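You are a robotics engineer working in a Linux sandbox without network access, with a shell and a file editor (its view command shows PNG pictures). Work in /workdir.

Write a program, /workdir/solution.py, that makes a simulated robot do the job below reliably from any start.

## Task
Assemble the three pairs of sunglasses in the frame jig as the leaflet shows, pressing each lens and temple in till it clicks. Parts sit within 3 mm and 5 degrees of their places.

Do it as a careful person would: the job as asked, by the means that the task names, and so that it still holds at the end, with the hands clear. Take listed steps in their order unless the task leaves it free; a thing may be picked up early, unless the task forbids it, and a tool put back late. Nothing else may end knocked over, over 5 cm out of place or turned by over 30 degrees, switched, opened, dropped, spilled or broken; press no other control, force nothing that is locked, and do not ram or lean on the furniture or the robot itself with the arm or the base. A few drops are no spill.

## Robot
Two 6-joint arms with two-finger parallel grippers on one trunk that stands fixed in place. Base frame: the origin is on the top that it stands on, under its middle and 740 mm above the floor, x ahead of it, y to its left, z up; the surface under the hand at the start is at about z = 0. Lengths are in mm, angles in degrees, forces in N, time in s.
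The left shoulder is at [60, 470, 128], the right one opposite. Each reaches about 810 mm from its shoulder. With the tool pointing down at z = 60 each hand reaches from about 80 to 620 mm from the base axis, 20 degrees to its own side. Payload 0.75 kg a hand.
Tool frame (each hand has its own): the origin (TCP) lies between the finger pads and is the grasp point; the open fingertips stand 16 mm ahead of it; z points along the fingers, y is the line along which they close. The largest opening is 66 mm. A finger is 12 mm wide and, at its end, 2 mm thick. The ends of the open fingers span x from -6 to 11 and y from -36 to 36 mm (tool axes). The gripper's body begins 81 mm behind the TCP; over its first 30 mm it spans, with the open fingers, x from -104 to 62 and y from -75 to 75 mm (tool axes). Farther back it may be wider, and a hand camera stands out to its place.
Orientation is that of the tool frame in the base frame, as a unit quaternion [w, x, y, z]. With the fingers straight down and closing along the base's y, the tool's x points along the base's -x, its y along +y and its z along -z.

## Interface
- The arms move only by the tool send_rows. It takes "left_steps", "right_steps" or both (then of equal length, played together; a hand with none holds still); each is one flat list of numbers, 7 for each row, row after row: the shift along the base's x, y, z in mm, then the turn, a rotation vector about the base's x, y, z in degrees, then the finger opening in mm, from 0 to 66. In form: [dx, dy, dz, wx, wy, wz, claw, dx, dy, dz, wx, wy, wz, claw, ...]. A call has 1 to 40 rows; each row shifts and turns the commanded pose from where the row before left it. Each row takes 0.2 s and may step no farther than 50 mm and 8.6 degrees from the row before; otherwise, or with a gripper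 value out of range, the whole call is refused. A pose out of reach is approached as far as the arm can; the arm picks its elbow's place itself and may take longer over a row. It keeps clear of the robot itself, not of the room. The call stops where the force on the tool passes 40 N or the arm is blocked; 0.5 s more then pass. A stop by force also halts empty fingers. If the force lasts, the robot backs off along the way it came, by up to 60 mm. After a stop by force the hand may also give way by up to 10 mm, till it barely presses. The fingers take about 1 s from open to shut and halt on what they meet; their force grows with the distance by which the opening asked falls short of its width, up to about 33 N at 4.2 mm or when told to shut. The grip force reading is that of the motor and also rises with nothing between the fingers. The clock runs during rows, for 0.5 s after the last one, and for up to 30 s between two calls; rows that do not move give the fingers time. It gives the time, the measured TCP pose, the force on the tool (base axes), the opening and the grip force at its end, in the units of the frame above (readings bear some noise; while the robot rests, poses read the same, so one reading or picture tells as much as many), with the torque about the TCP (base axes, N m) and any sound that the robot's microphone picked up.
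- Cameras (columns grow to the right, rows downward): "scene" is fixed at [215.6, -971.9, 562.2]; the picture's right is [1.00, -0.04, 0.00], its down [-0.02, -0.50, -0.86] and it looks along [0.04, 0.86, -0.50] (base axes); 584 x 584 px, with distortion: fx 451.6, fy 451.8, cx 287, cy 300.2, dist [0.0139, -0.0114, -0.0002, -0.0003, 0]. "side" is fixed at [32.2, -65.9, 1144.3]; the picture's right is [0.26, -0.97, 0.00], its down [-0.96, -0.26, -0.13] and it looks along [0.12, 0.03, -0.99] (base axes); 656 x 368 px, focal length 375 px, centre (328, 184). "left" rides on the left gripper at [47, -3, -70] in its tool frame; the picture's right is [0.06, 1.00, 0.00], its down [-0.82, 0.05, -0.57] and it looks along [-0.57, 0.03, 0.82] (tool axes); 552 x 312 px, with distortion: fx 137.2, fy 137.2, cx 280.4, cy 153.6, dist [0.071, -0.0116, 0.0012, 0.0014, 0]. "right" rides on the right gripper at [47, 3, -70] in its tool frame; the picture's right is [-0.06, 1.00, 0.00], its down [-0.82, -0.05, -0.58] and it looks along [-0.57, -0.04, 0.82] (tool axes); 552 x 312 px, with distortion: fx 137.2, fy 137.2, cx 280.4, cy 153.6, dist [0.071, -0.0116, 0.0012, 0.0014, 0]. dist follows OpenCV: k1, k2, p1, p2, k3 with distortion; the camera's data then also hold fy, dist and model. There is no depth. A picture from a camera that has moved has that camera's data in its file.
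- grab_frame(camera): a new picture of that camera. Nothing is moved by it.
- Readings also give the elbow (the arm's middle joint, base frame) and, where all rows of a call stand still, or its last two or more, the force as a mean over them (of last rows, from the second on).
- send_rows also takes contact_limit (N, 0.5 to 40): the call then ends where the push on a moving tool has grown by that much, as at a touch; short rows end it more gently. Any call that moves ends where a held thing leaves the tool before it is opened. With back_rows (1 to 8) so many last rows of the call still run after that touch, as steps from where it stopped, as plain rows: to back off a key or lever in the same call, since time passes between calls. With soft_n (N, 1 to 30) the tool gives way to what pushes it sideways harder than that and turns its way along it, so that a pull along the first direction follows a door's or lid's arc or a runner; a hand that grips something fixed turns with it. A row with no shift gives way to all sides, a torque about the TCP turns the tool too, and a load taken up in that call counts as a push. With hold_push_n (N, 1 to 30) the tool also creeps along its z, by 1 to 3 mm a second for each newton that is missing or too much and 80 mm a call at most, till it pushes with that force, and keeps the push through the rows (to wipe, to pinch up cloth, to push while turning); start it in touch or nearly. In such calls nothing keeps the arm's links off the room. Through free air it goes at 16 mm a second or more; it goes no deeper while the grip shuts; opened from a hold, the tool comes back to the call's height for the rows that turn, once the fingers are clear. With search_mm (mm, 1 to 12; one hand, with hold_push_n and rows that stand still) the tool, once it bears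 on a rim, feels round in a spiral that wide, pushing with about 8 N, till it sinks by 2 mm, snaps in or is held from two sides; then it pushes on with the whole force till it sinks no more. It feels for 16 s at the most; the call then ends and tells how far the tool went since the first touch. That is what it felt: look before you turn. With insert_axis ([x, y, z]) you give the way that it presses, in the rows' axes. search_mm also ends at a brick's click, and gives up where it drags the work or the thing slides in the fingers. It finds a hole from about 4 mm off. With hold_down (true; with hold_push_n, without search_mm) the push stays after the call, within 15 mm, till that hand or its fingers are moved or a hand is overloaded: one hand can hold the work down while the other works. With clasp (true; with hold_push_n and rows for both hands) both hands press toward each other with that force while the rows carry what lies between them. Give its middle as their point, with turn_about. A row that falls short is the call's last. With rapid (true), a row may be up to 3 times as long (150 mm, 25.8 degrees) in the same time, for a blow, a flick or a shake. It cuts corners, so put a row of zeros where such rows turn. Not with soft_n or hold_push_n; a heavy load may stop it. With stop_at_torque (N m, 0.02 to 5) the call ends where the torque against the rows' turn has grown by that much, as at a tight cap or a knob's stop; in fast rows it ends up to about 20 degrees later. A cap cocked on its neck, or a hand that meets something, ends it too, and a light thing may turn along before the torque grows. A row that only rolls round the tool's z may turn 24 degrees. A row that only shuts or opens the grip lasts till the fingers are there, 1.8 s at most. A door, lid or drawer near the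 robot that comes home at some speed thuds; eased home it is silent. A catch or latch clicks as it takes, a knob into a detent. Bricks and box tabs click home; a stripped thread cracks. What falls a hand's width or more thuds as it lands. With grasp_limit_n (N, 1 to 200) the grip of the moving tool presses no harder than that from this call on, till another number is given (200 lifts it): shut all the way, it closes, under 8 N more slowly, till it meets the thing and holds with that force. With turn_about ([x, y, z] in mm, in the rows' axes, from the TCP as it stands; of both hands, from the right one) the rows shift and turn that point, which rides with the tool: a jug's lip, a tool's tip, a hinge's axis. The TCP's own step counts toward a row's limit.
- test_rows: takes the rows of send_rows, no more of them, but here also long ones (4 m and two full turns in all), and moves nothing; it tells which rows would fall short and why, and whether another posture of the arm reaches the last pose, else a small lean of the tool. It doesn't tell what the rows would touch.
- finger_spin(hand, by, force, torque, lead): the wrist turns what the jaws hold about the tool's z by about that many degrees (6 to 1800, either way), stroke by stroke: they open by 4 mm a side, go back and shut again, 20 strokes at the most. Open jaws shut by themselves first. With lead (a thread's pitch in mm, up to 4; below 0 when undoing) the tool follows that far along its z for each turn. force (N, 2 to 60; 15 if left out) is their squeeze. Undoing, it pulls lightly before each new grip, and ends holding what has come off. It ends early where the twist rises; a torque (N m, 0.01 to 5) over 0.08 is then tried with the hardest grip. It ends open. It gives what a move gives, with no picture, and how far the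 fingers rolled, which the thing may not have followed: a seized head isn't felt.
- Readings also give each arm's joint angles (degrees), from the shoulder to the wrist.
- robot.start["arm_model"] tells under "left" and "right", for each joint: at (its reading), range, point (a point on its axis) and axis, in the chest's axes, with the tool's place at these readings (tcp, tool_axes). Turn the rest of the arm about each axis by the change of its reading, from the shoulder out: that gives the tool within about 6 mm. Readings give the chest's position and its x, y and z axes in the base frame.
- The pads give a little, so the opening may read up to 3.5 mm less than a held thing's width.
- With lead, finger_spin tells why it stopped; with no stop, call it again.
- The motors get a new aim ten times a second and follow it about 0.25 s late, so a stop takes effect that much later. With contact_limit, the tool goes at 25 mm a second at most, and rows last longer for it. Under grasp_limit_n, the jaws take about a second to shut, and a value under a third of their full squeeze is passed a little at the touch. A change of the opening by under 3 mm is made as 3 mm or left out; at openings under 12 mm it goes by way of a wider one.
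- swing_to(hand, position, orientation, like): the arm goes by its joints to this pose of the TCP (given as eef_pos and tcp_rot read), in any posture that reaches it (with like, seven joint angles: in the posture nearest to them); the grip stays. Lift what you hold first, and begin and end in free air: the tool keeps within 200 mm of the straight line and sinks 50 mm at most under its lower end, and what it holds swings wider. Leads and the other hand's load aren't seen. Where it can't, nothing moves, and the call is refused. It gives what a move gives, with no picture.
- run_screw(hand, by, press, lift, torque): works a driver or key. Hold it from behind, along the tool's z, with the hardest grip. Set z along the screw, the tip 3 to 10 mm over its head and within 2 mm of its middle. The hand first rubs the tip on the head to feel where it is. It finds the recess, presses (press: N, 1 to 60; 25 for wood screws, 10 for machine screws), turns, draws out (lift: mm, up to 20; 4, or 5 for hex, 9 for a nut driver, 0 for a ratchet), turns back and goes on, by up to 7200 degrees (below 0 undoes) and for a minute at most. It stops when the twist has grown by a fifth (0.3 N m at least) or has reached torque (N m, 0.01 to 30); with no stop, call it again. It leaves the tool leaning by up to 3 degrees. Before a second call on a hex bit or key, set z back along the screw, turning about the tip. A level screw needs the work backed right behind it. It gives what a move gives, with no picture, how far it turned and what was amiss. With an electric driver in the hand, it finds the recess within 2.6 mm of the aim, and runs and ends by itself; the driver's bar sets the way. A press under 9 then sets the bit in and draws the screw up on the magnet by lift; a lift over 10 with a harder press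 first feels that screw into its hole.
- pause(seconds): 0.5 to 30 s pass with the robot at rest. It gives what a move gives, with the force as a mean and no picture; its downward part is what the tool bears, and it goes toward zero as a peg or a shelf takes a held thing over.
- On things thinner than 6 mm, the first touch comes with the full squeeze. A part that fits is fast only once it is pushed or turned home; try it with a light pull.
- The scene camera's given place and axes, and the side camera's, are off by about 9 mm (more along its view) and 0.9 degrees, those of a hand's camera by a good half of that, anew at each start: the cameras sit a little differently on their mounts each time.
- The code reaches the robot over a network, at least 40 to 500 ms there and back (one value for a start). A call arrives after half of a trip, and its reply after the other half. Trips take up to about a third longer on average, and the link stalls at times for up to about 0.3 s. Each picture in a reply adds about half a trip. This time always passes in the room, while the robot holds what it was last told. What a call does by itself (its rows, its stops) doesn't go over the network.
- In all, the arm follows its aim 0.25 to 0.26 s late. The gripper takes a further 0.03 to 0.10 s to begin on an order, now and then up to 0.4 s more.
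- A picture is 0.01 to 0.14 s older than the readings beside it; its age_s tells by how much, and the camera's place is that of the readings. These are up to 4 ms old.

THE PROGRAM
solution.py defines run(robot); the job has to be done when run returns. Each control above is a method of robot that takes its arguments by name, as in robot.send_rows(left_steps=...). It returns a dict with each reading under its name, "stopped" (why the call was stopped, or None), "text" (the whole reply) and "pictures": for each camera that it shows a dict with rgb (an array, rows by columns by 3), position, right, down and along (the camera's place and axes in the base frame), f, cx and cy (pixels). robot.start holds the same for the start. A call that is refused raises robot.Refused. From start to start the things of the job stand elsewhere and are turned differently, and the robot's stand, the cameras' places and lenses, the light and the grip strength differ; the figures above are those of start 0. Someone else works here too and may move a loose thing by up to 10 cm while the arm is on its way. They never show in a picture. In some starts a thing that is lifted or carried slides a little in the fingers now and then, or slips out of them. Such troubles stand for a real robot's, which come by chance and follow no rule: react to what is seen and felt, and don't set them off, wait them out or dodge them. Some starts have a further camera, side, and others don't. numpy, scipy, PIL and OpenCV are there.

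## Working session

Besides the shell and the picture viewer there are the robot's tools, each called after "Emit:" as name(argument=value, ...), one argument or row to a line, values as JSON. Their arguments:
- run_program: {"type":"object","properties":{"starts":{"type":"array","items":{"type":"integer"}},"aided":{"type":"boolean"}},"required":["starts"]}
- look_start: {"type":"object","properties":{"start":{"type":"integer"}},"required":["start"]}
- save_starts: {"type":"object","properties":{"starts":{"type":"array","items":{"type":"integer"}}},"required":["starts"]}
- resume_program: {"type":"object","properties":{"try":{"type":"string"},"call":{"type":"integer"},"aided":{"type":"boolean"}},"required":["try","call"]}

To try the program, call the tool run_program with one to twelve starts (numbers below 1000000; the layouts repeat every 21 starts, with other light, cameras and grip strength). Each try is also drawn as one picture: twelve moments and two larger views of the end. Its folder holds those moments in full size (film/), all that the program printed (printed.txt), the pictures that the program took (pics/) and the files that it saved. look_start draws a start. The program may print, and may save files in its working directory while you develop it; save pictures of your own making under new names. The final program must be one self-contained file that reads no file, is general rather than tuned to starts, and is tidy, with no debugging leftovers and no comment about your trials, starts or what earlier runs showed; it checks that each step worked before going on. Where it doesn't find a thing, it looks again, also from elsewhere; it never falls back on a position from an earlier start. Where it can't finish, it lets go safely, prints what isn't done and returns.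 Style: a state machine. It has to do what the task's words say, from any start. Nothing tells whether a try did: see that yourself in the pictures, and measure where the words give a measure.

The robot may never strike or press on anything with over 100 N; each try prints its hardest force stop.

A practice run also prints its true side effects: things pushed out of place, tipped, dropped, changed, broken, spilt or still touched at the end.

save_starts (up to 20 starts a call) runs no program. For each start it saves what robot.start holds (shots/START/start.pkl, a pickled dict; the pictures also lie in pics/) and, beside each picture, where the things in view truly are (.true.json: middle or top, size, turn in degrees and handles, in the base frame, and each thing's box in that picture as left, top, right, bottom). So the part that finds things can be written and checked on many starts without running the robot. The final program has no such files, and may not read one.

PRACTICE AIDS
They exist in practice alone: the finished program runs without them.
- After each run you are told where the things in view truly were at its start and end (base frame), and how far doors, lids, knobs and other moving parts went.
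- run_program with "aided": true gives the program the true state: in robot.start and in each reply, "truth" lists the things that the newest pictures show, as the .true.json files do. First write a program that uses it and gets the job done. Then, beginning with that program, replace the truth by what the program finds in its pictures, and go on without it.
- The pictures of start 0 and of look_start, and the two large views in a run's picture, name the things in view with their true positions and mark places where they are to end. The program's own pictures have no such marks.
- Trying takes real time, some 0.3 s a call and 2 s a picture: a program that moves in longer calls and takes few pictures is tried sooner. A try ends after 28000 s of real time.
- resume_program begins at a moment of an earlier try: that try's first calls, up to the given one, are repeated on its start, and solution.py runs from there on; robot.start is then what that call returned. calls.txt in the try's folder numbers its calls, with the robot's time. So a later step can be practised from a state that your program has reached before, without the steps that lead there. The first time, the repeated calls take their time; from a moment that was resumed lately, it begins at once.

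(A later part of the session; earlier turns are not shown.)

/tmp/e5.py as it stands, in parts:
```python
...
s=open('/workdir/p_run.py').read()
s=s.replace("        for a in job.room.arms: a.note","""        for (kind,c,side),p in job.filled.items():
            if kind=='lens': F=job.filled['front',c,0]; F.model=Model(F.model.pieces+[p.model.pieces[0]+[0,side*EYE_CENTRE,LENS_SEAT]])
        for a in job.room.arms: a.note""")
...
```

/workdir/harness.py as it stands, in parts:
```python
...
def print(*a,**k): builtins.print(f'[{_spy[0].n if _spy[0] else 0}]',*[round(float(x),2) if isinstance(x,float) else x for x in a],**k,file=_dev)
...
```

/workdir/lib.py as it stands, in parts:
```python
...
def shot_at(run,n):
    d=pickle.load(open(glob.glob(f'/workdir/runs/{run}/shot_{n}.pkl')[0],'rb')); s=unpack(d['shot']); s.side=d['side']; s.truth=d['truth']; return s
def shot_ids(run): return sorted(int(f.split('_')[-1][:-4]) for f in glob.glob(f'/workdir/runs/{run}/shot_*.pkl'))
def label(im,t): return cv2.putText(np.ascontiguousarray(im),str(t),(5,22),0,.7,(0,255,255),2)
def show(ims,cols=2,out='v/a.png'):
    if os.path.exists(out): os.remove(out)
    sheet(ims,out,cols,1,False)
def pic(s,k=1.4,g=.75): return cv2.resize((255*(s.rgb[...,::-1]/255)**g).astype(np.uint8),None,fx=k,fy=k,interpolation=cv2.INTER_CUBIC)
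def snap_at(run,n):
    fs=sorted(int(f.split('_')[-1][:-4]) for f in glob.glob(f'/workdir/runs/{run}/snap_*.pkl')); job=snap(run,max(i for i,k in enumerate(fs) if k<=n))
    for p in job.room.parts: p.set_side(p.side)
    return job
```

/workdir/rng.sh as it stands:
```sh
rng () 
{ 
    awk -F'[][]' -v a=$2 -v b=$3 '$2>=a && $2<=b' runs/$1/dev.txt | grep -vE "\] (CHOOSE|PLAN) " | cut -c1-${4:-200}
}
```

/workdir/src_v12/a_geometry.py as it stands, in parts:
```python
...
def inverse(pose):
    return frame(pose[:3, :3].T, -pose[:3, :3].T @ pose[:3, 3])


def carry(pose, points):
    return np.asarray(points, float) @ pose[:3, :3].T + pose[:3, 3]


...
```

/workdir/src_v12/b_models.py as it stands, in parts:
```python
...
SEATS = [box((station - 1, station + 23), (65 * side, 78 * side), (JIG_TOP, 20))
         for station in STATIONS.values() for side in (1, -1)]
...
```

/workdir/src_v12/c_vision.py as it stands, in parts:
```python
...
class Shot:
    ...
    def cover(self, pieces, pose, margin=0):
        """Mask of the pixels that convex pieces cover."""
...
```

View /workdir/v/a.png

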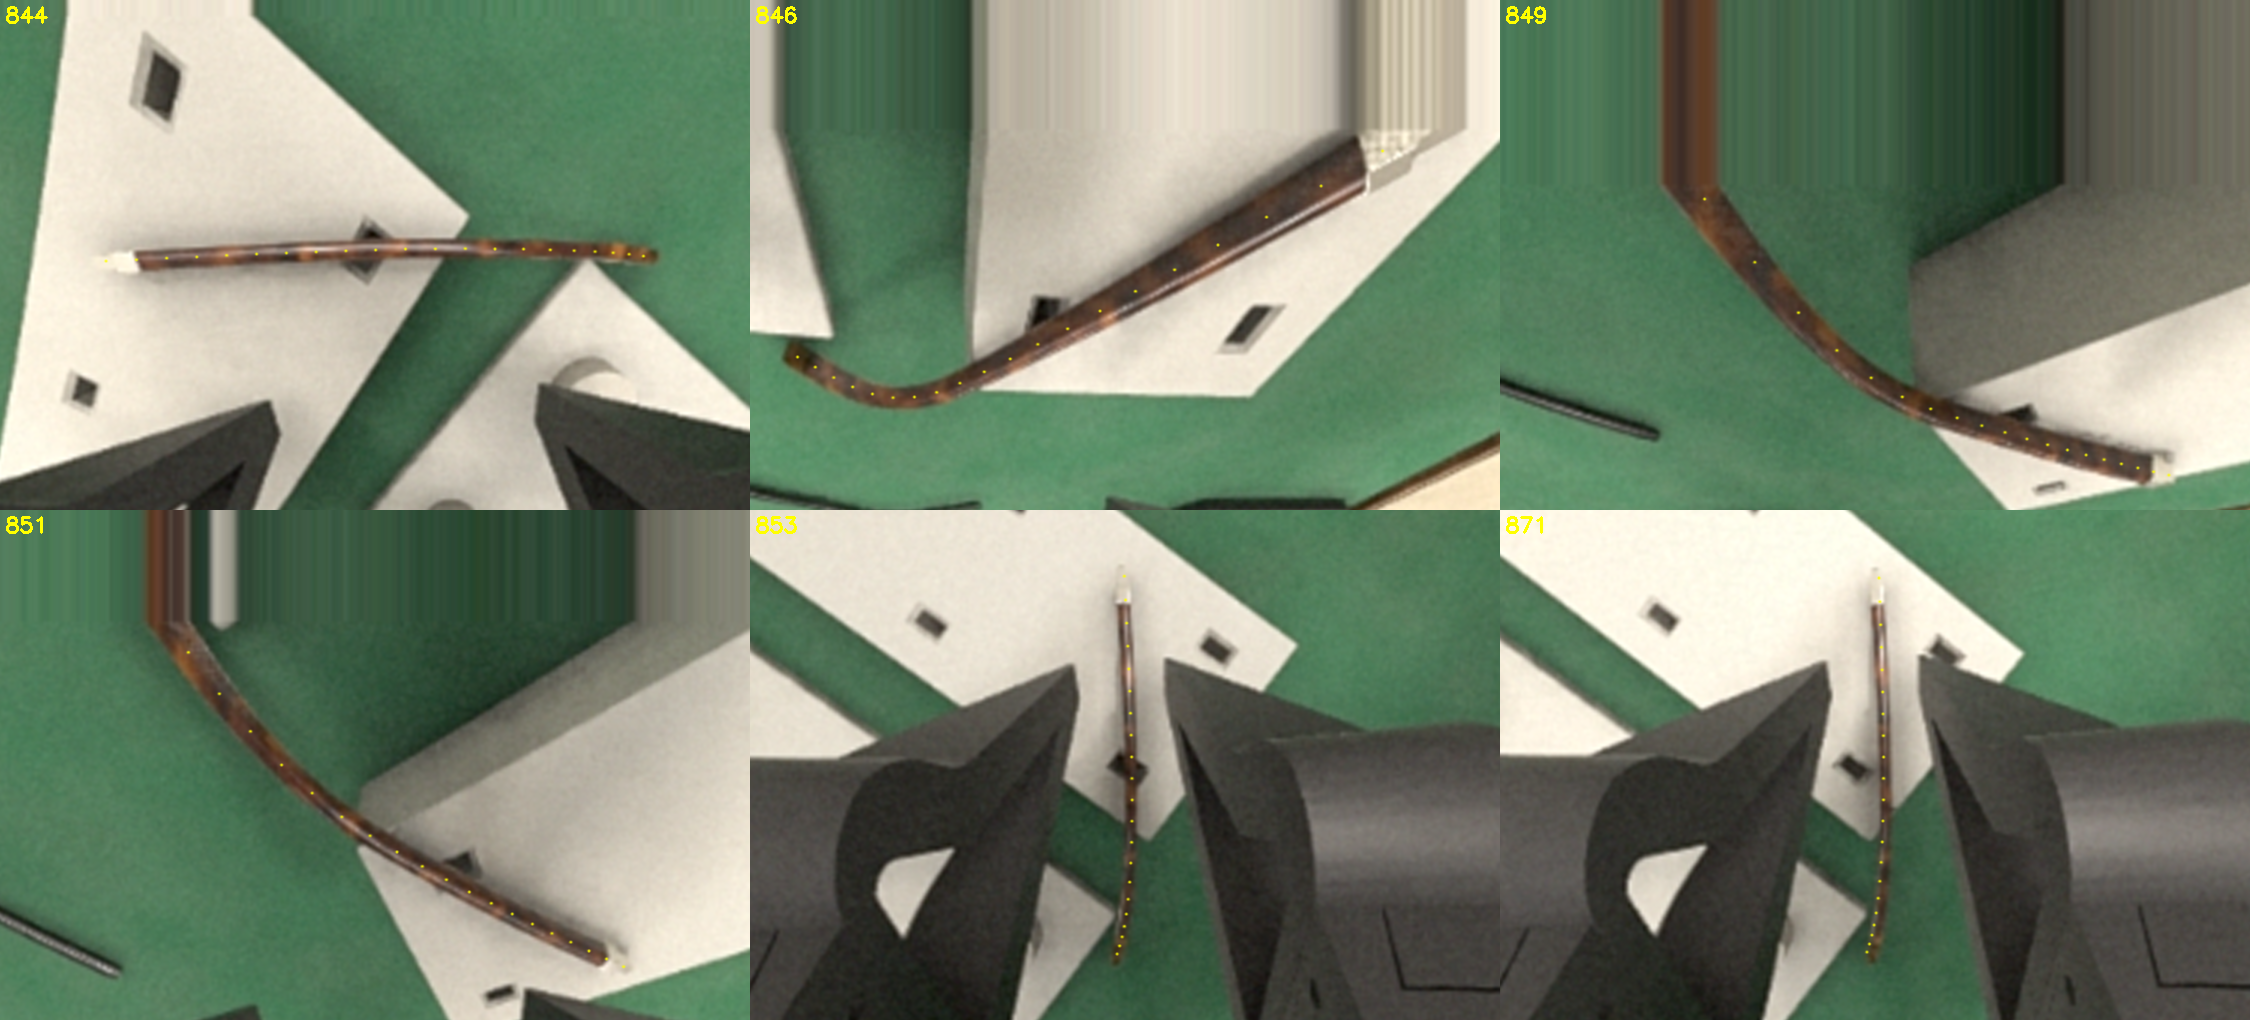

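```bash
cd /workdir && . ./rng.sh; rng 047_start82 312 372 150; echo; rng 047_start64 668 690 170; echo; rng 047_start66 716 736 170
```

```text
[312]    F 8 [-1.29  0.16 -6.19] [9.0, 10.2, 9.6] False
[313]    F 12 [-1.41  0.09 -6.14] [4.7, 6.9, 11.3] False
[314]    F 16 [-1.51 -0.   -6.14] [12.4, 15.6, 16.1] False
[315]    F 20 [-1.81 -0.33 -6.15] [19.4, 22.4, 20.0] False
[316]    F 24 [-1.89 -0.52 -6.25] [17.3, 21.3, 21.8] False
[317]    F 28 [-2.09 -0.73 -6.26] [10.9, 15.6, 23.3] False
[318]    F 32 [-2.45 -1.03 -5.99] [8.3, 13.8, 25.9] False
[321] TAKE_OUT t 613.7 cpu 48.91
[323]    descend [-0.47  0.94 -0.29] [ 0.09  0.21 -0.14] 0.88
[335]    sunk [-3.02 -2.   -5.11]
[338]    shut 0.0
[340] SETBACK a lens does not click ['  File "solution.py", line 1767, in run', '    state = state()']
[340] RECOVER t 643.7 cpu 49.08
[342] INSPECT t 646.5 cpu 49.09
[350]    inspect red lens 1 [344, 346, 348, 350] 0.21 [96.19 26.13 16.63] moved 20.73
[350]    instead 0.41 [95.07 24.71 19.13]
[350]    known 0.58 0.06 1
[350]    for the red pair's left lens : assemble red lens 1 [95.07 24.71 19.13] left cost 0.8 open 47.3 [-1.2  -1.72 17.82] [ 0.   -0.21 -0.98] []
[350] PICK t 667.2 cpu 54.47
[354]    hover 354 0.87 57 [-0.64 -0.91  0.18  0.11  0.43  0.32]
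[355]    descend [ 0.15  0.39 -0.17] [ 0.14 -0.05  0.1 ] 0.84
[363]    sunk [-0.21  0.27  0.65]
[363]    down [ 0.21 -0.27 -0.65] 5.41
[364]    shut 34.9
[366]    in hand 366 0.89 0.87 33 34.9 [-0.3   0.2   0.27 -1.42 -1.5  -0.98]
[366] LAY_IN t 698.9 cpu 54.99
[368]    in hand 368 0.99 0.98 29 34.9 [ 0.33  0.16 -0.82 -0.31 -0.36 -0.3 ]
[368]    front 368 0.95 109 [ 1.03 -0.41 -0.5   0.1   0.06 -0.12]
[369]    descend [0.09 0.17 0.67] [ 0.05 -0.3   0.11] 1.68

[669]    in hand 669 0.84 0.83 88 6.6 [ 4.77  0.23  0.04  0.01 -1.44  0.21]
[671]    descend [-0.96  2.    3.2 ] [ 0.8  -0.25  0.49] 1.46
[673]    descend [1.61 2.18 3.5 ] [ 0.63 -0.37  0.1 ] 1.52
[675]    descend [ 1.07 -0.12  1.29] [ 0.28 -0.16  0.16] 1.69
[677]    front 677 0.0 0 [0. 0. 0. 0. 0. 0.]
[677] SETBACK the front is not seen in its seat ['  File "solution.py", line 1488, in measure_plug', '    step = register(room, shots[0], front)']
[677] RECOVER t 1167.3 cpu 64.91
[683] SET_DOWN t 1179.3 cpu 65.05
[683]    place [-160.   -220.      3.01] 90.0
[685]    in hand 685 0.94 0.89 85 6.6 [ 1.73  0.28 -1.64 -0.41  1.01  0.08]
[690] INSPECT t 1195.2 cpu 66.53

[721]    sunk [0.13 0.28 1.38]
[721]    down [-0.13 -0.28 -1.38] 18.74
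[722]    shut 34.7
[724]    in hand 724 0.99 0.97 47 34.7 [ 0.34 -0.37 -0.49  0.05  1.04  0.64]
[724] LAY_IN t 1278.7 cpu 101.19
[726]    in hand 726 0.96 0.94 17 34.7 [-0.24 -0.37  0.42  0.36 -0.29 -0.48]
[726]    front 726 0.42 107 [ 0.48 -1.54  0.06 -0.19 -0.03  0.22]
[726] SETBACK the front is not seen in its seat ['    goal = register(room, self.check_load(arm), front) @ goal', '           ~~~~~~~~^^^^^^^^^^^^^^^^^^^^^^^^^^^^^^^^^^^'
[726] RECOVER t 1281.7 cpu 101.28
[728] SET_DOWN t 1284.5 cpu 101.29
[728]    place [-180.  -150.     1.9] 0.0
[730]    in hand 730 0.78 0.25 45 34.7 [-2.63 -0.26 -0.75 -0.19  1.5   1.43]
[735] INSPECT t 1296.3 cpu 102.75
```

```bash
cd /workdir && cat src/b_models.py
```

```text
# ---------------------------------------------------------------- shapes of the things

def oval(harmonics, angles):
    """Points of a closed curve given by the Fourier terms of its radius."""
    radius = harmonics[0] + sum(c * np.cos(k * angles) + s * np.sin(k * angles)
                                for k, (c, s) in enumerate(harmonics[1:], 1))
    return np.c_[radius * np.cos(angles), radius * np.sin(angles)]


def level(points, height):
    return np.c_[points, np.full(len(points), height)]


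def prism(profile, ys):
    """Corners of an (x, z) profile drawn out along y."""
    return np.array([(x, y, z) for y in ys for x, z in profile], float)


def tube(sections):
    """Convex pieces between a row of cross-sections."""
    return [np.r_[a, b] for a, b in zip(sections, sections[1:])]


def mirrored(pieces, side):
    return [piece * [1, side, 1] for piece in pieces]


def skin(xs, ys, zs, spacing):
    """Points on the faces of a box."""
    points = box(*[np.linspace(a, b, int(np.ceil((b - a) / spacing)) + 1) for a, b in (xs, ys, zs)])
    return points[((points == points.min(0)) | (points == points.max(0))).any(1)]


# The jig's frame: origin at mat level under the middle station, x towards the fronts' top edge.
JIG_TOP, EYE_CENTRE = 12.0, 34.5
STATIONS = {"red": 80.0, "brown": 0.0, "black": -80.0}
LENS_COLOURS = {"red": "grey", "brown": "orange", "black": "green"}
PRINTED_EYE = (27.67, (0, 0.72), (-2.32, -0.37), (-1.57, 0.01), (-0.89, 0.01), (0.47, -0.12), (0.28, 0.08), (0.1, 0))
JIG_PLATE = box((-125.3, 122.7), (-97, 97), (0, JIG_TOP))
SEATS = [box((station - 1, station + 23), (65 * side, 78 * side), (JIG_TOP, 20))
         for station in STATIONS.values() for side in (1, -1)]

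POST_TOP, POSTS = 23.3, box((-76, 0, 76), (-37, 37), [0])
TRAY = [box((-105, 105), (-68, 68), (0, 6))] + [box((-10, 10), (-10, 10), (6, POST_TOP)) + post for post in POSTS]
REST = [box((-115, 115), (-80, 80), (0, 6.5))] + [box((-108, 108), (y - 3.5, y + 3.5), (6, 18)) for y in (-58, -11, 11, 58)]
HOLDER = [box((-100, 100), (-40, 40), (0, 34))]
LEAFLET, LEAFLET_LEAN = [box((0, 8), (-210, 210), (0, 290)), box((0, 60), (-130, 130), (0, 290))], 22.0
TRUNK = [box((-80, 62), (-62, 62), (0, 40)), box((-80, 35), (-35, 35), (0, 700))]
PEDESTAL = [box((-200, 102), (-102, 102), (0, 14)), box((-60, 60), (-60, 60), (0, 170))]
NEIGHBOURS = [box((-250, 900), (-900, -605), (0, 250)), box((-150, 900), (470, 900), (0, 170)), box((430, 900), (-900, 900), (0, 900))]


def printed_lines():
    angles = np.linspace(0, 2 * np.pi, 44, endpoint=False)
    ring, ahead = oval(PRINTED_EYE, angles), oval(PRINTED_EYE, angles + 0.01)
    points, tangents = [], []
    for station, side in itertools.product(STATIONS.values(), (-1, 1)):
        points.append(level((ring + [station, EYE_CENTRE]) * [1, side], JIG_TOP))
        tangents.append(level(unit(ahead - ring) * [1, side], 0))
    return np.concatenate(points), np.concatenate(tangents)


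# A front lies on its face, its left eye at +y. A lens has the axes of its front.
EYE = (20.08, (-0.6, 0.71), (-2.73, -0.43), (-1.29, -0.03), (-0.74, 0.12), (0.55, -0.14), (0.44, 0.08), (0.14, 0))
AROUND = np.linspace(0, 2 * np.pi, 29)
RIM_TOP, SOCKET_MOUTH = 5.7, np.array([10.9, 66.4, 11.8])
LENS_SEAT, LENS_THICKNESS, LENS_WIDTH = 2.0, 2.5, 34.2


def eye_ring(outward):
    """The edge of the left eye's opening, moved outward by some millimetres."""
    normals = unit(oval(EYE, AROUND + 0.01) - oval(EYE, AROUND - 0.01))[:, ::-1] * [1, -1]
    return oval(EYE, AROUND) + normals * np.reshape(outward, (-1, 1))


def front_pieces():
    wall = 6.46 + 0.98 * np.cos(AROUND) + 0.28 * np.cos(2 * AROUND) - 0.19 * np.cos(3 * AROUND)
    profile = [(0, 0.7), (0.9, 0), (wall - 1, 0), (wall, 3.1), (wall, 4.8),
               (wall - 0.85, RIM_TOP), (1.8, RIM_TOP), (0, 2.4)]
    rim = np.stack([level(eye_ring(outward) + [0, EYE_CENTRE], z) for outward, z in profile], 1)
    bridge = [prism([(x + 3 * np.cos(a), 3 + 3.6 * np.sin(a)) for a in np.radians(np.arange(0, 360, 45))], [y])
              for x, y in ((11.2, 0), (10.9, 4), (9.5, 9.5))]
    hinge = [box((5.6, 16.2), (62.5, 70.3), (0, SOCKET_MOUTH[2])), box((5.6, 16.2), (60, 62.5), (0, 6.5))]
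    nose_pad = np.array([(-4.9, 8.9, 10.5), (-9.1, 12.2, 8.3), (-0.5, 6.9, 7.3), (-9, 9.8, 7.5), (0, 9.5, 5), (-15, 14, 5)])
    half = tube(rim) + tube(bridge) + hinge + [nose_pad]
    return half + mirrored(half, -1)


def front_spine():
    half = np.r_[level(eye_ring(3.3)[1:] + [0, EYE_CENTRE], 3), [(11, 2.5, 3), (11, 66.5, 3), (11, 66.5, 8)]]
    return np.r_[half, half * [1, -1, 1]]


def lens_pieces(side):
    ring = eye_ring(0.6)
    return mirrored([np.r_[level(ring, 0), level(ring, LENS_THICKNESS)]], side)


def lens_spine(side):
    return level(np.r_[eye_ring(-3)[1:], 0.65 * eye_ring(0)[1::2]] * [1, side], 1.2)


# A temple stands on its plug, its hook towards -x. Knots of the right one: x, y, z, half width, half thickness.
TEMPLE = np.array([(0, 0, 11.2, 4.1, 1.8), (0, 0.15, 34.2, 3.75, 1.7), (0, 0.6, 54.2, 3.3, 1.65), (0, 1.3, 71.2, 2.9, 1.6),
                   (0, 2.15, 84.2, 2.6, 1.55), (-0.6, 2.95, 93.2, 2.45, 1.5), (-2.55, 3.8, 101.2, 2.4, 1.55),
                   (-5.95, 4.8, 109.2, 2.4, 1.6), (-11.05, 6, 117.2, 2.7, 1.65), (-17.55, 7.25, 125.2, 3.1, 1.7),
                   (-24.65, 8.8, 133.2, 3.6, 1.8), (-34.4, 11.05, 144, 3.55, 1.6)])
PLUG_LENGTH = 6.0


def temple_pieces(side):
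    across = unit(np.gradient(TEMPLE[:, :3] * [1, 0, 1], axis=0))[:, ::-1] * [1, 0, -1]
    octagon = [(1, 0.7), (0.78, 1), (-0.78, 1), (-1, 0.7), (-1, -0.7), (-0.78, -1), (0.78, -1), (1, -0.7)]
    arm = np.stack([TEMPLE[:, :3] + u * across * TEMPLE[:, 3:4] + v * TEMPLE[:, 4:] * [0, 1, 0] for u, v in octagon], 1)
    metal = [box((-2.8, 2.8), (-1.3, 1.3), (0, PLUG_LENGTH)), box((-4.3, 4.3), (-2.3, 2.3), (PLUG_LENGTH, TEMPLE[0, 2]))]
    return mirrored(metal + tube(arm), -side)


def temple_spine(side):
    heights = np.arange(1.5, 144, 3.5)
    return np.stack([np.interp(heights, np.r_[0, TEMPLE[:, 2]], np.r_[0, TEMPLE[:, k]]) for k in range(3)], 1) * [1, -side, 1]


# The hand, in the tool's frame.
FINGERTIP, SHUT_OVERLAP, PAD_MIDDLE = 16.9, 2.1, 3.6
FINGER = [
    np.r_[box((-1.44, 8.58), (-0.13, 1.82), [FINGERTIP]),
          [(-31.2, 8.29, -65.8), (13.2, 8.29, -65.8), (18.7, 23.92, -33.7), (-15.4, 23.92, -29.8), (14.6, 23.92, -65.8)]],
    prism([(17.7, -58.7), (21.2, -58.0), (23.9, -56.4), (25.4, -54.8), (26.5, -52.9), (27.1, -50.8),
           (27.4, -48.3), (26.9, -45.5), (25.4, -42.5), (16.6, -33.2)], (12, 26.51)),
    box((-0.4, 19.6), (12, 26.51), (-71.8, -54.8)),
]
FINGER_SKIN = np.r_[
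    np.concatenate([skin((-1.5 - 0.36 * back, 8.6 + 0.2 * back), (0.1 * back, 1.8 + 0.47 * back),
                         (FINGERTIP - back,) * 2, 3.5 + 0.2 * back) for back in (0, 3, 7, 12, 18, 26, 35, 45)]),
    skin((-31, 28), (8, 27), (-70, -38), 16), skin((-26, 26), (0, 42), (-84, -68), 18)]
HAND_BOXES = [((-30, 30), (-75, 75), (-111, -81)), ((30, 62), (-14, 14), (-96, -64)),
              ((-106, -52), (-23, 23), (-145, -95)), ((-52, -30), (-18, 18), (-145, -111)),
              ((-30, 30), (-30, 30), (-222, -111))]
HAND_SKIN = np.concatenate([skin(*limits, 16) for limits in HAND_BOXES])
FOREARM_SKIN = skin((40, FOREARM), (-32, 32), (-25, 25), 26)


def fingers(opening):
    half = (opening if opening > 0.3 else -SHUT_OVERLAP) / 2
    return [(piece + [0, half, 0]) * [1, side, 1] for side in (1, -1) for piece in FINGER]


def finger_skin(opening):
    half = FINGER_SKIN + [0, opening / 2, 0]
    return np.r_[half, half * [1, -1, 1]]
```

```bash
cd /workdir && . ./rng.sh; rng 047_start82 268 311 150 | grep -v " F "; cat > t73.py <<'E'
from lib import *
ims=[]
for run,ns in (('047_start64',(669,677)),('047_start66',(726,730))):
    for n in ns: ims.append(label(pic(shot_at(run,n),1.3),f'{run} {n}'))
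run='047_start82'; ids=[n for n in shot_ids(run) if 270<n<345]; print(ids)
for n in ids[-8:]: ims.append(label(pic(shot_at(run,n),1.3),n))
show(ims,3)
E
python t73.py
```

```text
[269]    hover 269 0.84 51 [-0.63  0.12  0.03  0.03 -0.14  0.62]
[270]    descend [-0.99 -0.62  0.47] [ 0.11 -0.21  0.17] 2.17
[276]    sunk [-0.24 -0.79 -0.1 ]
[276]    down [0.24 0.79 0.1 ] 16.82
[277]    shut 34.9
[279]    in hand 279 0.89 0.88 46 34.9 [ 0.57  0.14  0.22  1.03 -0.42 -1.36]
[279] LAY_IN t 548.5 cpu 48.38
[281]    in hand 281 0.93 0.92 17 34.9 [-0.01 -0.04 -0.01  0.28  0.16 -0.43]
[281]    front 281 0.87 142 [-0.36  0.38 -0.35 -0.05 -0.1   0.12]
[282]    descend [ 1.81 -0.18  0.21] [-0.02  0.06 -0.25] 1.71
[284]    descend [ 0.16 -2.31  1.1 ] [ 0.04 -0.14 -0.08] 1.66
[286]    descend [1.95 0.94 0.96] [ 0.28 -0.09 -0.35] 0.27
[288]    descend [1.42 0.45 0.03] [ 0.12  0.01 -0.11] 0.78
[293]    sunk [-0.25  0.36 -1.98]
[293]    laid [ 0.25 -0.36  1.18  0.04 -0.1   0.22] 1.01
[295] PRESS t 574.9 cpu 48.63
[298]    descend [ 0.26 -0.23  1.  ] [-0.01 -0.22 -0.24] 1.44
[309]    descend [0.32 0.52 2.53] [ 0.12 -0.1  -0.17] 1.99
[279, 281, 296, 308, 321, 336, 338, 344]
```

View /workdir/v/a.png

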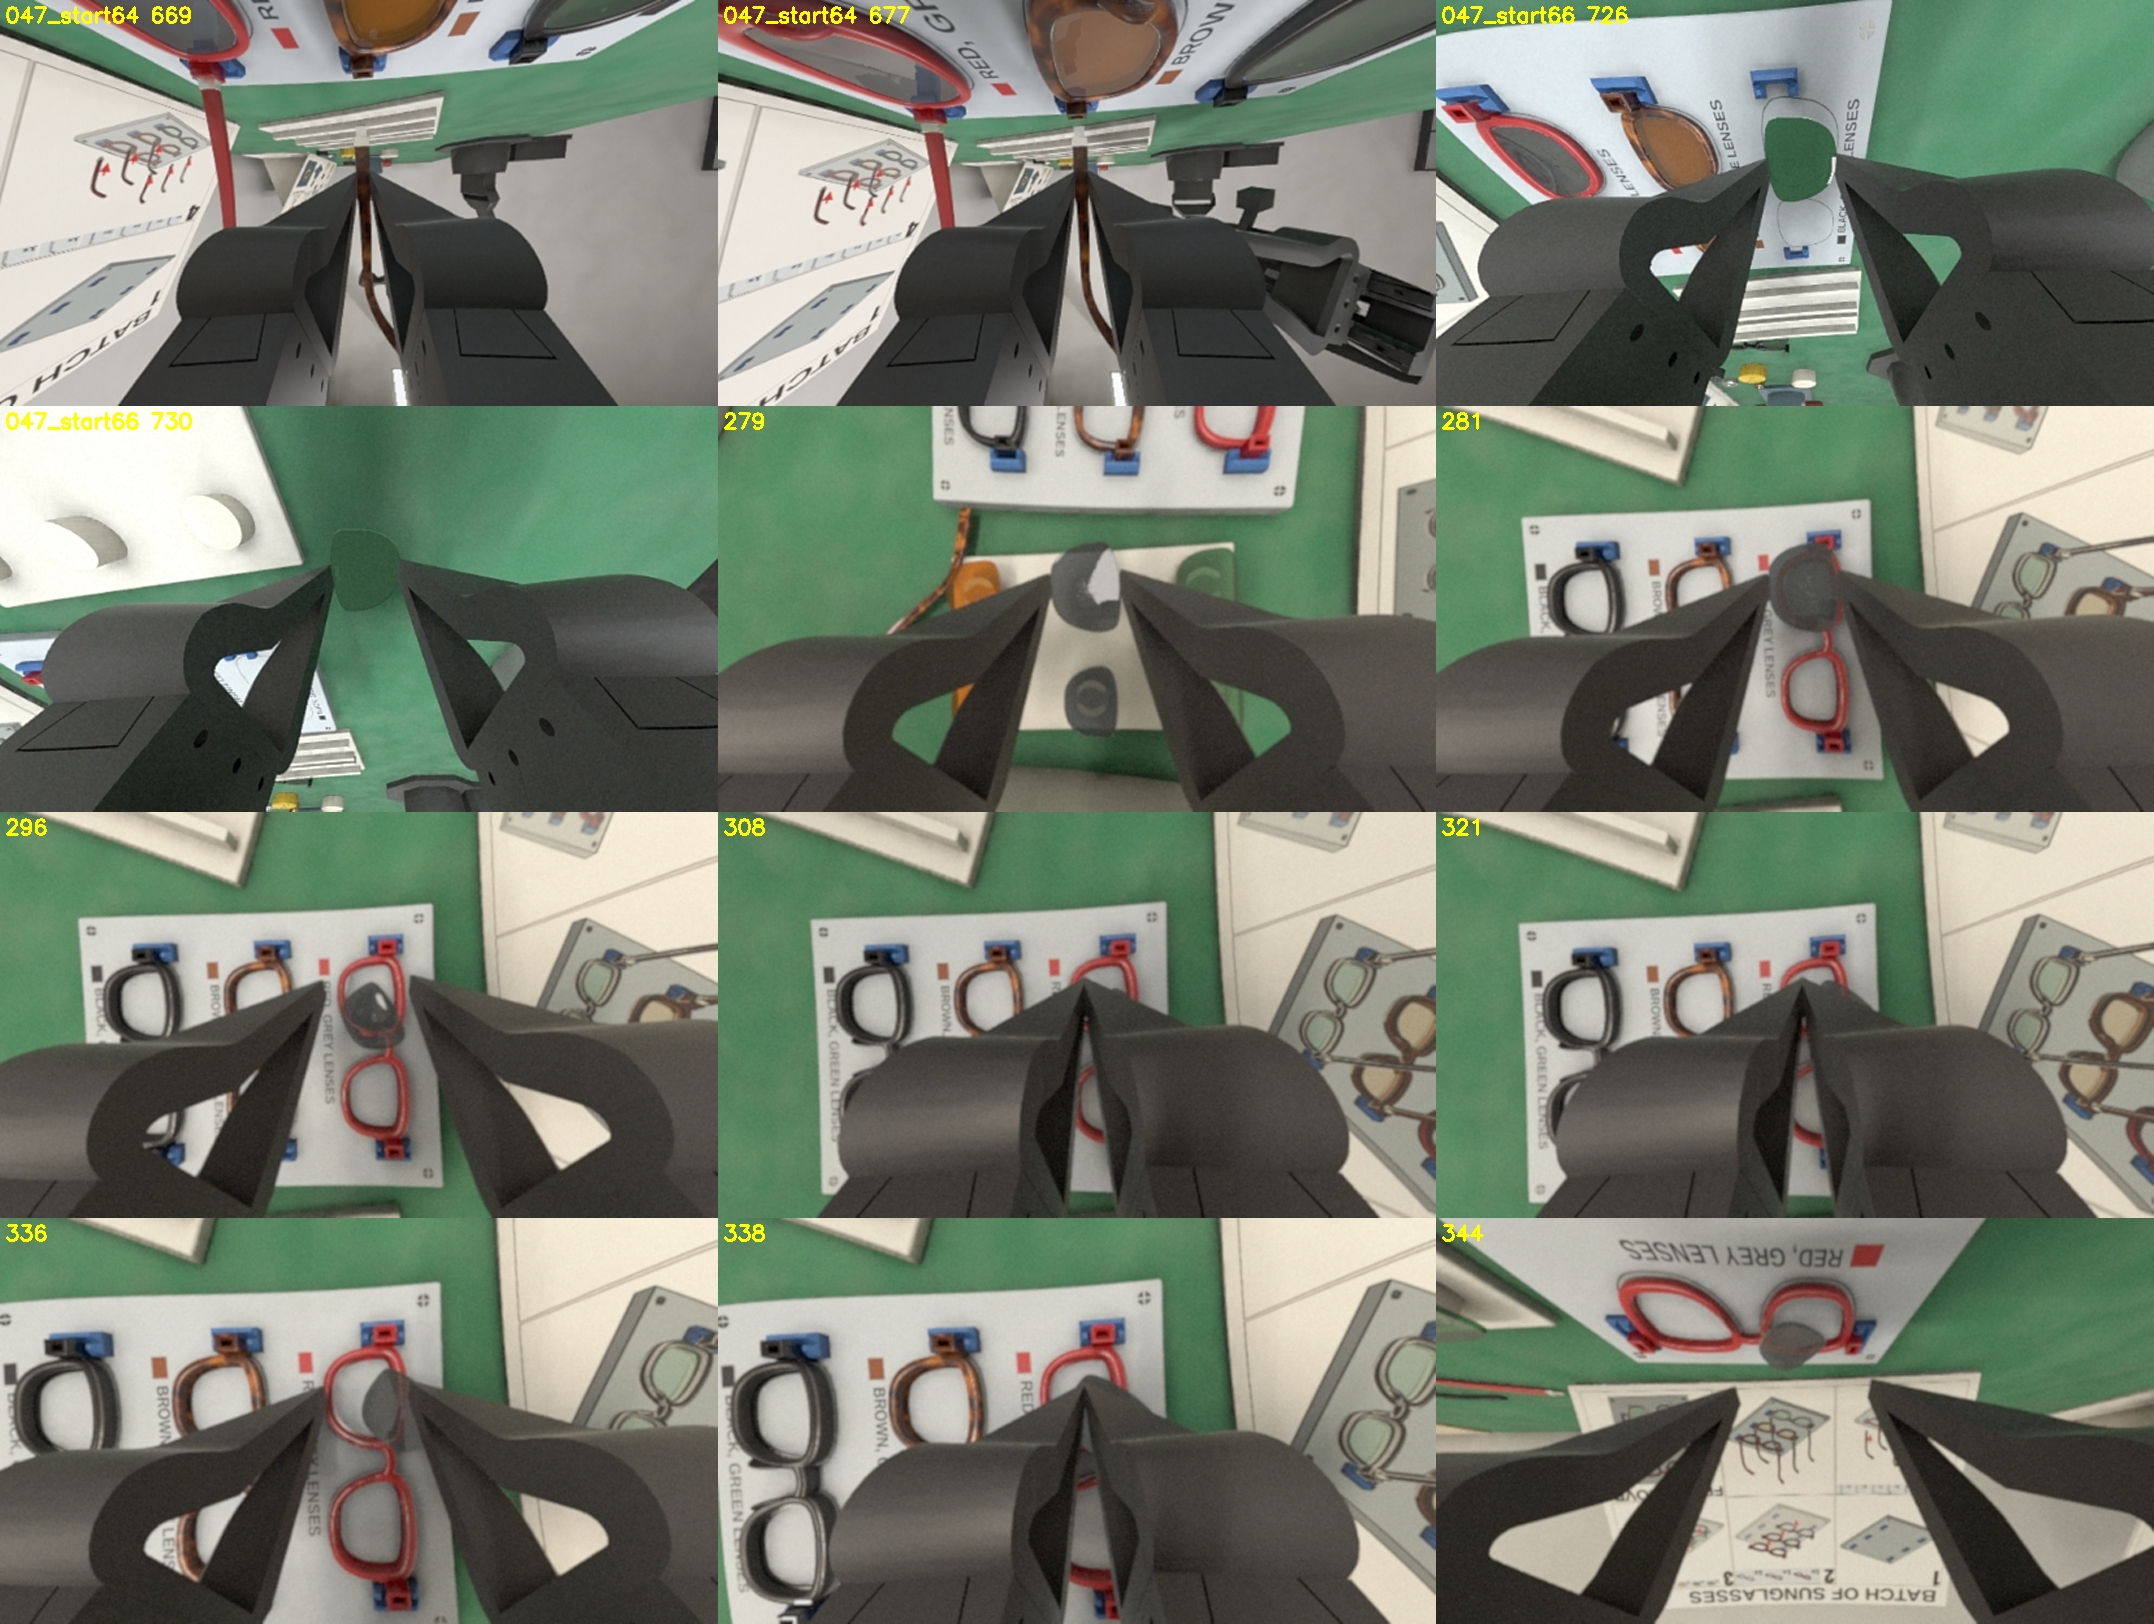

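```bash
cd /workdir && sed -n 1,125p src/c_vision.py
```

```text
# ---------------------------------------------------------------- pictures

def whole(image):
    """Mask of all of a picture but its border."""
    return np.pad(np.ones((image.shape[0] - 4, image.shape[1] - 4), np.uint8), 2)


class Shot:
    """A picture with its lens and the camera's pose.

    free marks the pixels that may be used; surface holds the height of the fixture that a pixel shows.
    """

    def __init__(self, picture):
        self.rgb = np.asarray(picture["rgb"], np.float32)
        self.focal = np.array([picture["f"], picture.get("fy", picture["f"])])
        self.centre = np.array([picture["cx"], picture["cy"]])
        self.distortion = np.array(picture.get("dist", np.zeros(5)), float)
        u, _, v = np.linalg.svd(np.array([picture[k] for k in ("right", "down", "along")]).T)
        self.pose = frame(u @ v, picture["position"])
        self.free, self.surface = whole(self.rgb), None

    def flat(self, points):
        """Points on the ideal picture plane at distance 1."""
        local = (points - self.pose[:3, 3]) @ self.pose[:3, :3]
        return local[..., :2] / np.maximum(local[..., 2:], 1.0)

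    def bend(self, flat):
        k1, k2, p1, p2, k3 = self.distortion
        x, y = np.clip(flat[..., 0], -30, 30), np.clip(flat[..., 1], -30, 30)
        r2 = np.minimum(x * x + y * y, 5.0)
        gain = 1 + r2 * (k1 + r2 * (k2 + r2 * k3))
        bent = np.stack([x * gain + 2 * p1 * x * y + p2 * (r2 + 2 * x * x),
                         y * gain + 2 * p2 * x * y + p1 * (r2 + 2 * y * y)], -1)
        return bent * self.focal + self.centre

    def pixels(self, points):
        return self.bend(self.flat(points))

    def sample(self, pixels, image=None):
        """Values at a two-dimensional array of pixels."""
        image = self.rgb if image is None else image
        return cv2.remap(image, pixels.astype(np.float32), None, cv2.INTER_LINEAR)

    def sees(self, pixels, heights):
        """Whether things at some heights can be seen at pixels."""
        column = np.clip(np.rint(pixels[..., 0]), 0, self.free.shape[1] - 1).astype(int)
        row = np.clip(np.rint(pixels[..., 1]), 0, self.free.shape[0] - 1).astype(int)
        return (self.free[row, column] > 0) & (self.surface is None or self.surface[row, column] < heights + 6)

    def shows(self, points):
        return self.sees(self.pixels(points), points[..., 2])

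    def cover(self, pieces, pose, margin=0):
        """Mask of the pixels that convex pieces cover."""
        mask = np.zeros_like(self.free)
        steps = np.linspace(0, 1, 4, endpoint=False)[:, None]
        for piece in pieces:
            flat = np.clip(self.flat(carry(pose, piece)), -30, 30).astype(np.float32)
            hull = cv2.convexHull(flat)[:, 0]
            rim = hull[:, None] + steps * (np.roll(hull, -1, 0) - hull)[:, None]
            cv2.fillPoly(mask, [np.rint(self.bend(rim.reshape(-1, 2))).astype(np.int32)], 1)
        return cv2.dilate(mask, np.ones((2 * margin + 1,) * 2, np.uint8))


def greenness(rgb):
    return rgb[..., 1] - 0.65 * rgb[..., 0] - 0.35 * rgb[..., 2]


def is_mat(rgb):
    return greenness(rgb) > 0.2 * rgb[..., 1] + 4


# ---------------------------------------------------------------- fitting models to pictures

def outline_edges(shot, pieces, corners, spacing):
    """Places on the outline of a union of convex pieces: two corners each and the first one's share."""
    flat = (np.clip(shot.flat(corners), -4, 4) * shot.focal).astype(np.float32)
    low = flat.min(0) - 3
    canvas = np.zeros(np.ceil(2 * (flat.max(0) + 3 - low))[::-1].astype(int), np.uint8)
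    starts, ends, first = [], [], 0
    for piece in pieces:
        hull = first + cv2.convexHull(flat[first:first + len(piece)], returnPoints=False)[:, 0]
        cv2.fillConvexPoly(canvas, np.rint(32 * (flat[hull] - low)).astype(np.int32), 1, shift=4)
        starts.append(hull)
        ends.append(np.roll(hull, -1))
        first += len(piece)
    starts, ends = np.concatenate(starts), np.concatenate(ends)
    marks = np.cumsum(norm(flat[ends] - flat[starts])) / spacing
    places = np.arange(0.5, marks[-1])
    edge = np.searchsorted(marks, places)
    share = ((marks[edge] - places) / np.diff(marks, prepend=0)[edge])[:, None]
    a, b = starts[edge], ends[edge]
    along = unit(flat[b] - flat[a])
    beside = share * flat[a] + (1 - share) * flat[b] + 1.3 * along[:, ::-1] * [1, -1]
    column, row = np.rint(2 * (beside - low)).astype(int).T
    keep = (canvas[row, column] == 0) & (np.abs(flat[np.c_[a, b]]).max((1, 2)) < 3.9 * shot.focal[0])
    return a[keep], b[keep], share[keep]


def silhouette(shot, pieces, pose, spacing=3.0):
    """Points on the outline of a union of convex pieces, with tangents that run clockwise."""
    corners = carry(pose, np.concatenate(pieces))
    a, b, share = outline_edges(shot, pieces, corners, spacing)
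    return share * corners[a] + (1 - share) * corners[b], unit(corners[b] - corners[a])


def search_lines(shot, points, tangents, kind, reach):
    """Candidate edges on short lines across an outline: their offsets (pixels) and strengths.

    Kinds: a "dark" or a faintly "tinted" thing on any ground, a "pale" thing on the mat, a thin printed "line".
    """
    pixels = shot.pixels(points)
    slopes = np.stack([shot.pixels(points + 0.1 * axis) - pixels for axis in np.eye(3)], -1) * 10
    along = unit(np.einsum("nij,nj->ni", slopes, tangents))
    across = along[:, ::-1] * [1, -1]
    keep = shot.sees(pixels + 2 * across, points[:, 2]) & shot.sees(pixels - 2 * across, points[:, 2])
    points, pixels, slopes, along, across = (a[keep] for a in (points, pixels, slopes, along, across))
    if len(points) == 0:
        return None
    offsets = np.arange(-reach - 3, reach + 3.1, 0.5)
    lines = pixels[:, None] + offsets[:, None] * across[:, None]
    colours = sum(shot.sample(lines + side * along[:, None]) for side in (-1, 0, 1)) / 3
    colours = cv2.GaussianBlur(colours, (7, 1), 1.0)
    light = colours[..., 1]
```

```bash
cd /workdir && cat > t74.py <<'E'
from lib import *
run='047_start64'; job=snap_at(run,677); s=shot_at(run,677)
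print(s.free.mean())
for p in job.room.parts:
    if p.kind=='temple' or not p.done: print(p, p.middle, s.cover(p.model.pieces,p.pose,2).mean(), carry(inverse(s.pose),p.points)[:,2].min())
print(s.cover(SEATS,np.eye(4),1).mean())
# where did the black front go in 66
run='047_start66'; last=None
for n in shot_ids(run):
    t=[x for x in shot_at(run,n).truth if x['name'].startswith('black sunglass')]
    if t:
        c=np.round(t[0]['centre'])
        if last is None or np.abs(c-last).max()>2: print(n,c,t[0].get('yaw'),t[0].get('tilt'))
        last=c
E
python t74.py
```

```text
0.7360065960609439
brown temple -1 [ -58.3  -449.94    6.77] 0.0 -479.09362992593594
black temple -1 [ 244.81 -319.62    5.96] 0.0 -351.12265753000327
black temple 1 [ -72.31 -437.8     3.7 ] 0.5105327945001858 -424.8547940899998
red temple -1 [-254.22 -116.61    1.61] 0.0 -143.4606933404153
brown temple 1 [-127.55 -371.67    3.66] 0.0 -388.3548281984041
red temple 1 [85.41 64.35 89.18] 0.021483649201040504 102.80788249040668
0.017128855444072836
5 [311. -17.  18.] 175.0 0
205 [310. -17.  49.] 176.0 0
207 [277.  19.  50.] -90.0 0
217 [275.  19.  18.] -90.0 0
545 [333. 420. 249.] 0.0 20
571 [390. 350.   6.] -11.0 0
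822 [391. 350.  35.] -12.0 0
824 [276.  19.  47.] -90.0 0
837 [275.  21.  18.] -90.0 0
```

```bash
cd /workdir && . ./rng.sh; rng 047_start66 495 572 170 | grep -v " F "; cat > t73.py <<'E'
from lib import *
run='047_start66'; ids=[n for n in shot_ids(run) if 505<n<552]; print(ids)
show([label(pic(shot_at(run,n),1.2),n) for n in ids[-9:]],3)
E
python t73.py
```

```text
[501] TAKE_OUT t 899.2 cpu 67.79
[503]    descend [0.11 0.79 0.01] [-0.11  0.04 -0.08] 1.01
[510]    sunk [ 0.2  -0.07 -1.89]
[513]    shut 0.0
[515] SETBACK a lens does not click ['  File "solution.py", line 1767, in run', '    state = state()']
[515] RECOVER t 922.1 cpu 67.93
[517] INSPECT t 924.7 cpu 67.94
[525]    inspect black lens 1 [519, 521, 523, 525] 0.42 [-81.58  40.24  19.11] moved 7.22
[525]    known -0.01 0.03 1
[525]    for the black pair's left lens : assemble black lens 1 [-81.58  40.24  19.11] left cost 0.0 open 47.3 [-1.2 -3.6 16.4] [ 0. -0. -1.] []
[525] PICK t 943.2 cpu 72.66
[529]    hover 529 0.55 57 [ 0.82  2.25  0.54  0.06 -0.26  0.16]
[530]    descend [-0.59  0.71  1.62] [ 0.09 -0.05 -0.07] 0.52
[535]    sunk [-0.47 -0.57  0.27]
[535]    down [ 0.47  0.57 -0.27] 2.72
[536]    shut 46.2
[539] SETBACK the fingers did not get hold of a lens ['  File "solution.py", line 1767, in run', '    state = state()']
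[539] RECOVER t 971.1 cpu 73.15
[541] INSPECT t 973.7 cpu 73.17
[551]    inspect black lens 1 [545, 547, 549, 551] 0.0 [-75.83  46.17  12.79] moved 9.22
[551] SEARCH t 989.0 cpu 77.67
[570]    >> t=1016.9 heard: thud, thud
[511, 513, 519, 521, 523, 525, 529, 545, 547, 549, 551]
```

View /workdir/v/a.png

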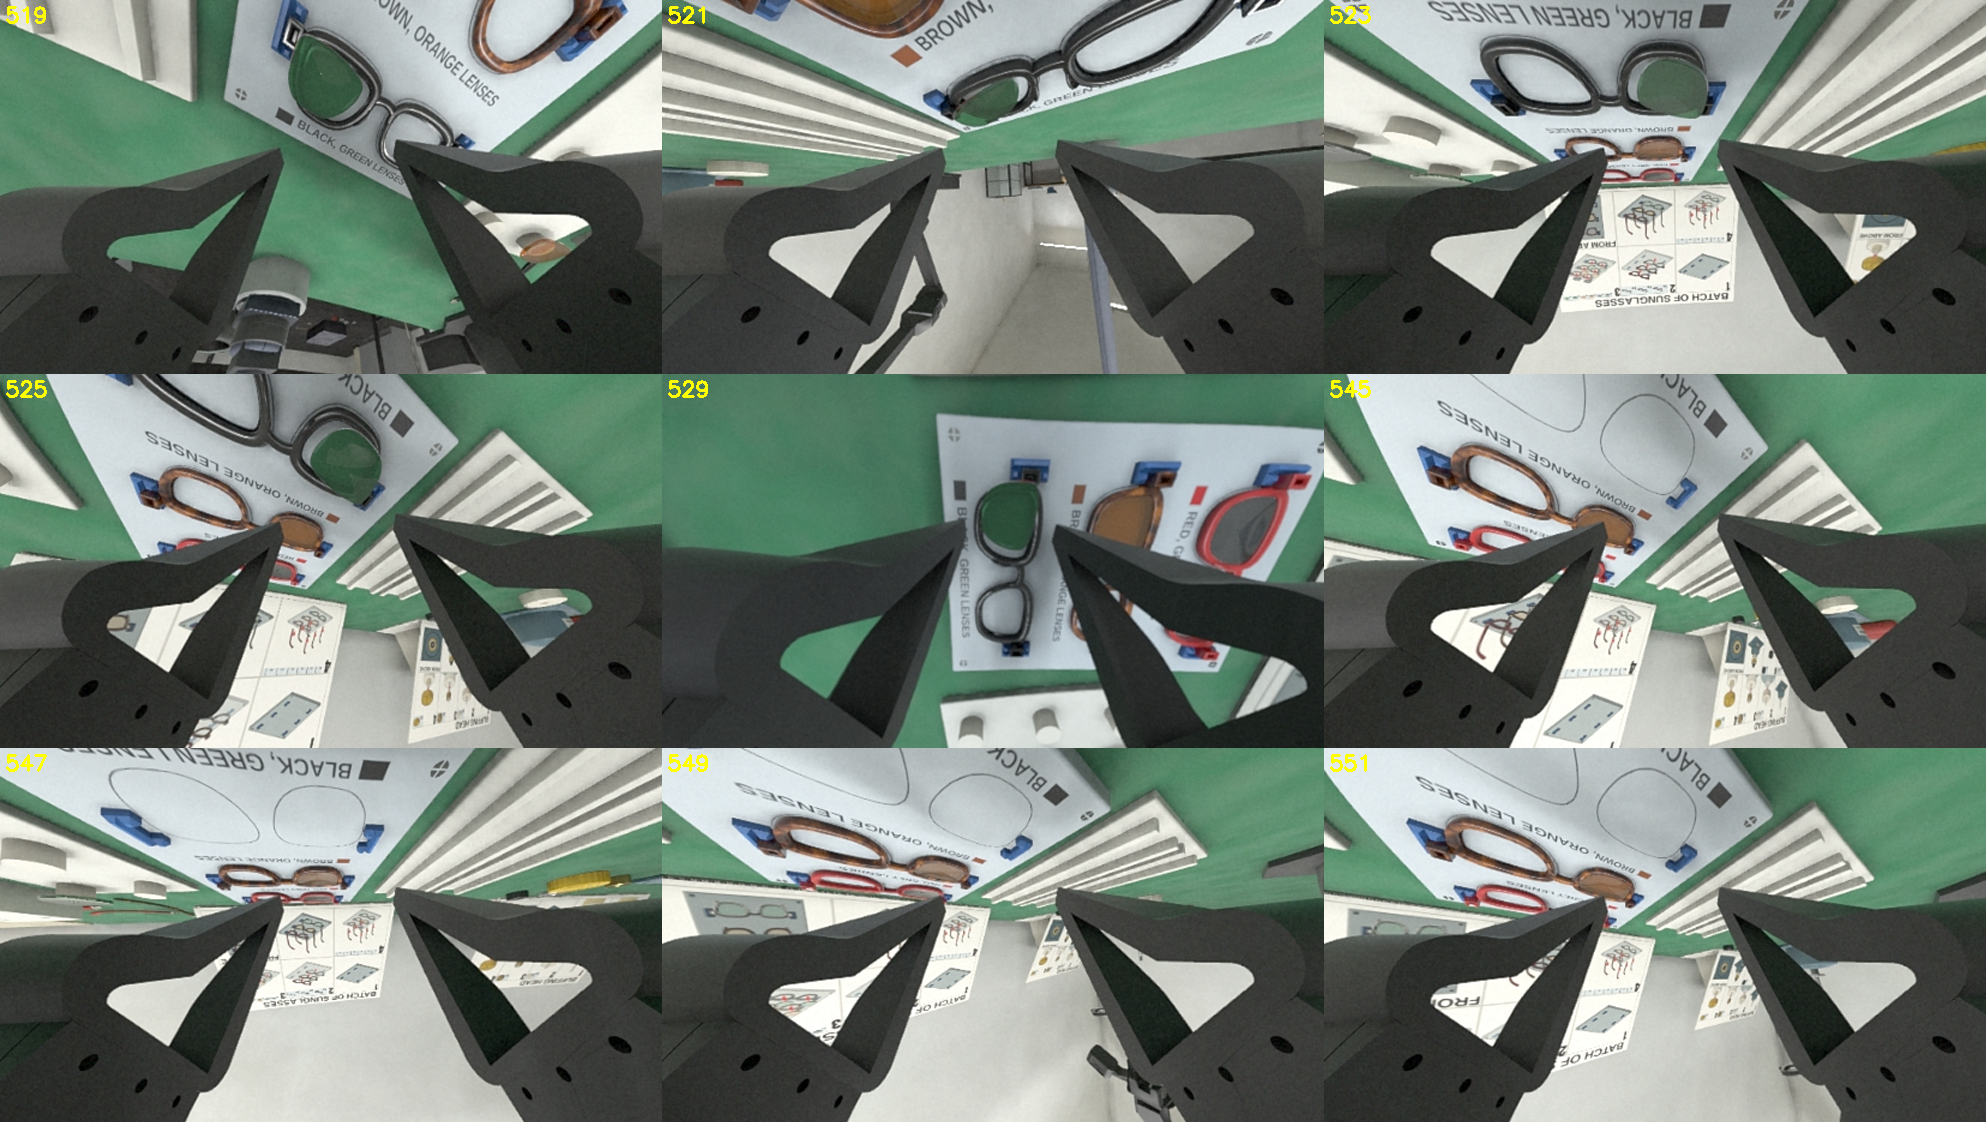

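```bash
cd /workdir && cat t64.py; python t64.py '047_*' | cut -c1-150
```

```text
from lib import *
import re,sys
names={'red':'grey','brown':'orange','black':'green'}
for d in sorted(glob.glob('runs/'+sys.argv[1])):
    run=d.split('/')[1]; ids=shot_ids(run); row=None
    for l in open(d+'/dev.txt'):
        m=re.search(r"for the (\w+) pair's (left|right) lens",l)
        if m: c,sd=m.groups(); hands=[]
        if '   in hand' in l and 'c' in dir(): hands.append(float(l.split('] ')[-1].split('[')[-1].split()[2]))
        if '   laid' in l: row=f"{run[4:]} {c} {sd} laid {np.array(l.split('[')[-1].strip(' ]\n').split(),float)[:3].round(1)} dz {hands[:2]}"
        m=re.match(r'\[(\d+)\] PRESS',l)
        if m and row:
            s=shot_at(run,min(i for i in ids if i>int(m.group(1)))); T={t['name']:t for t in s.truth}
            L=T.get(f'{names[c]} {sd}-hand lens'); F=T.get(f'{c} sunglass front')
            if L and F: row+=f" -> {np.subtract(L['centre'],F['centre'])-[-.6,34.6*(1 if sd=='left' else -1),0]} yaw {L['yaw']-F['yaw']} tilt {L['tilt']}"
        if row and ('   F ' in l and 'True' in l): print(row,'F',l.split()[2]); row=None
        if row and 'SETBACK' in l: print(row,'FAIL'); row=NoneTraceback (most recent call last):
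  File "/workdir/t64.py", line 10, in <module>
    if '   laid' in l: row=f"{run[4:]} {c} {sd} laid {np.array(l.split('[')[-1].strip(' ]\n').split(),float)[:3].round(1)} dz {hands[:2]}"
                                                      ~~~~~~~~^^^^^^^^^^^^^^^^^^^^^^^^^^^^^^^^^^^^^^^^^^^^^^
ValueError: could not convert string to float: '-0.07]'
```

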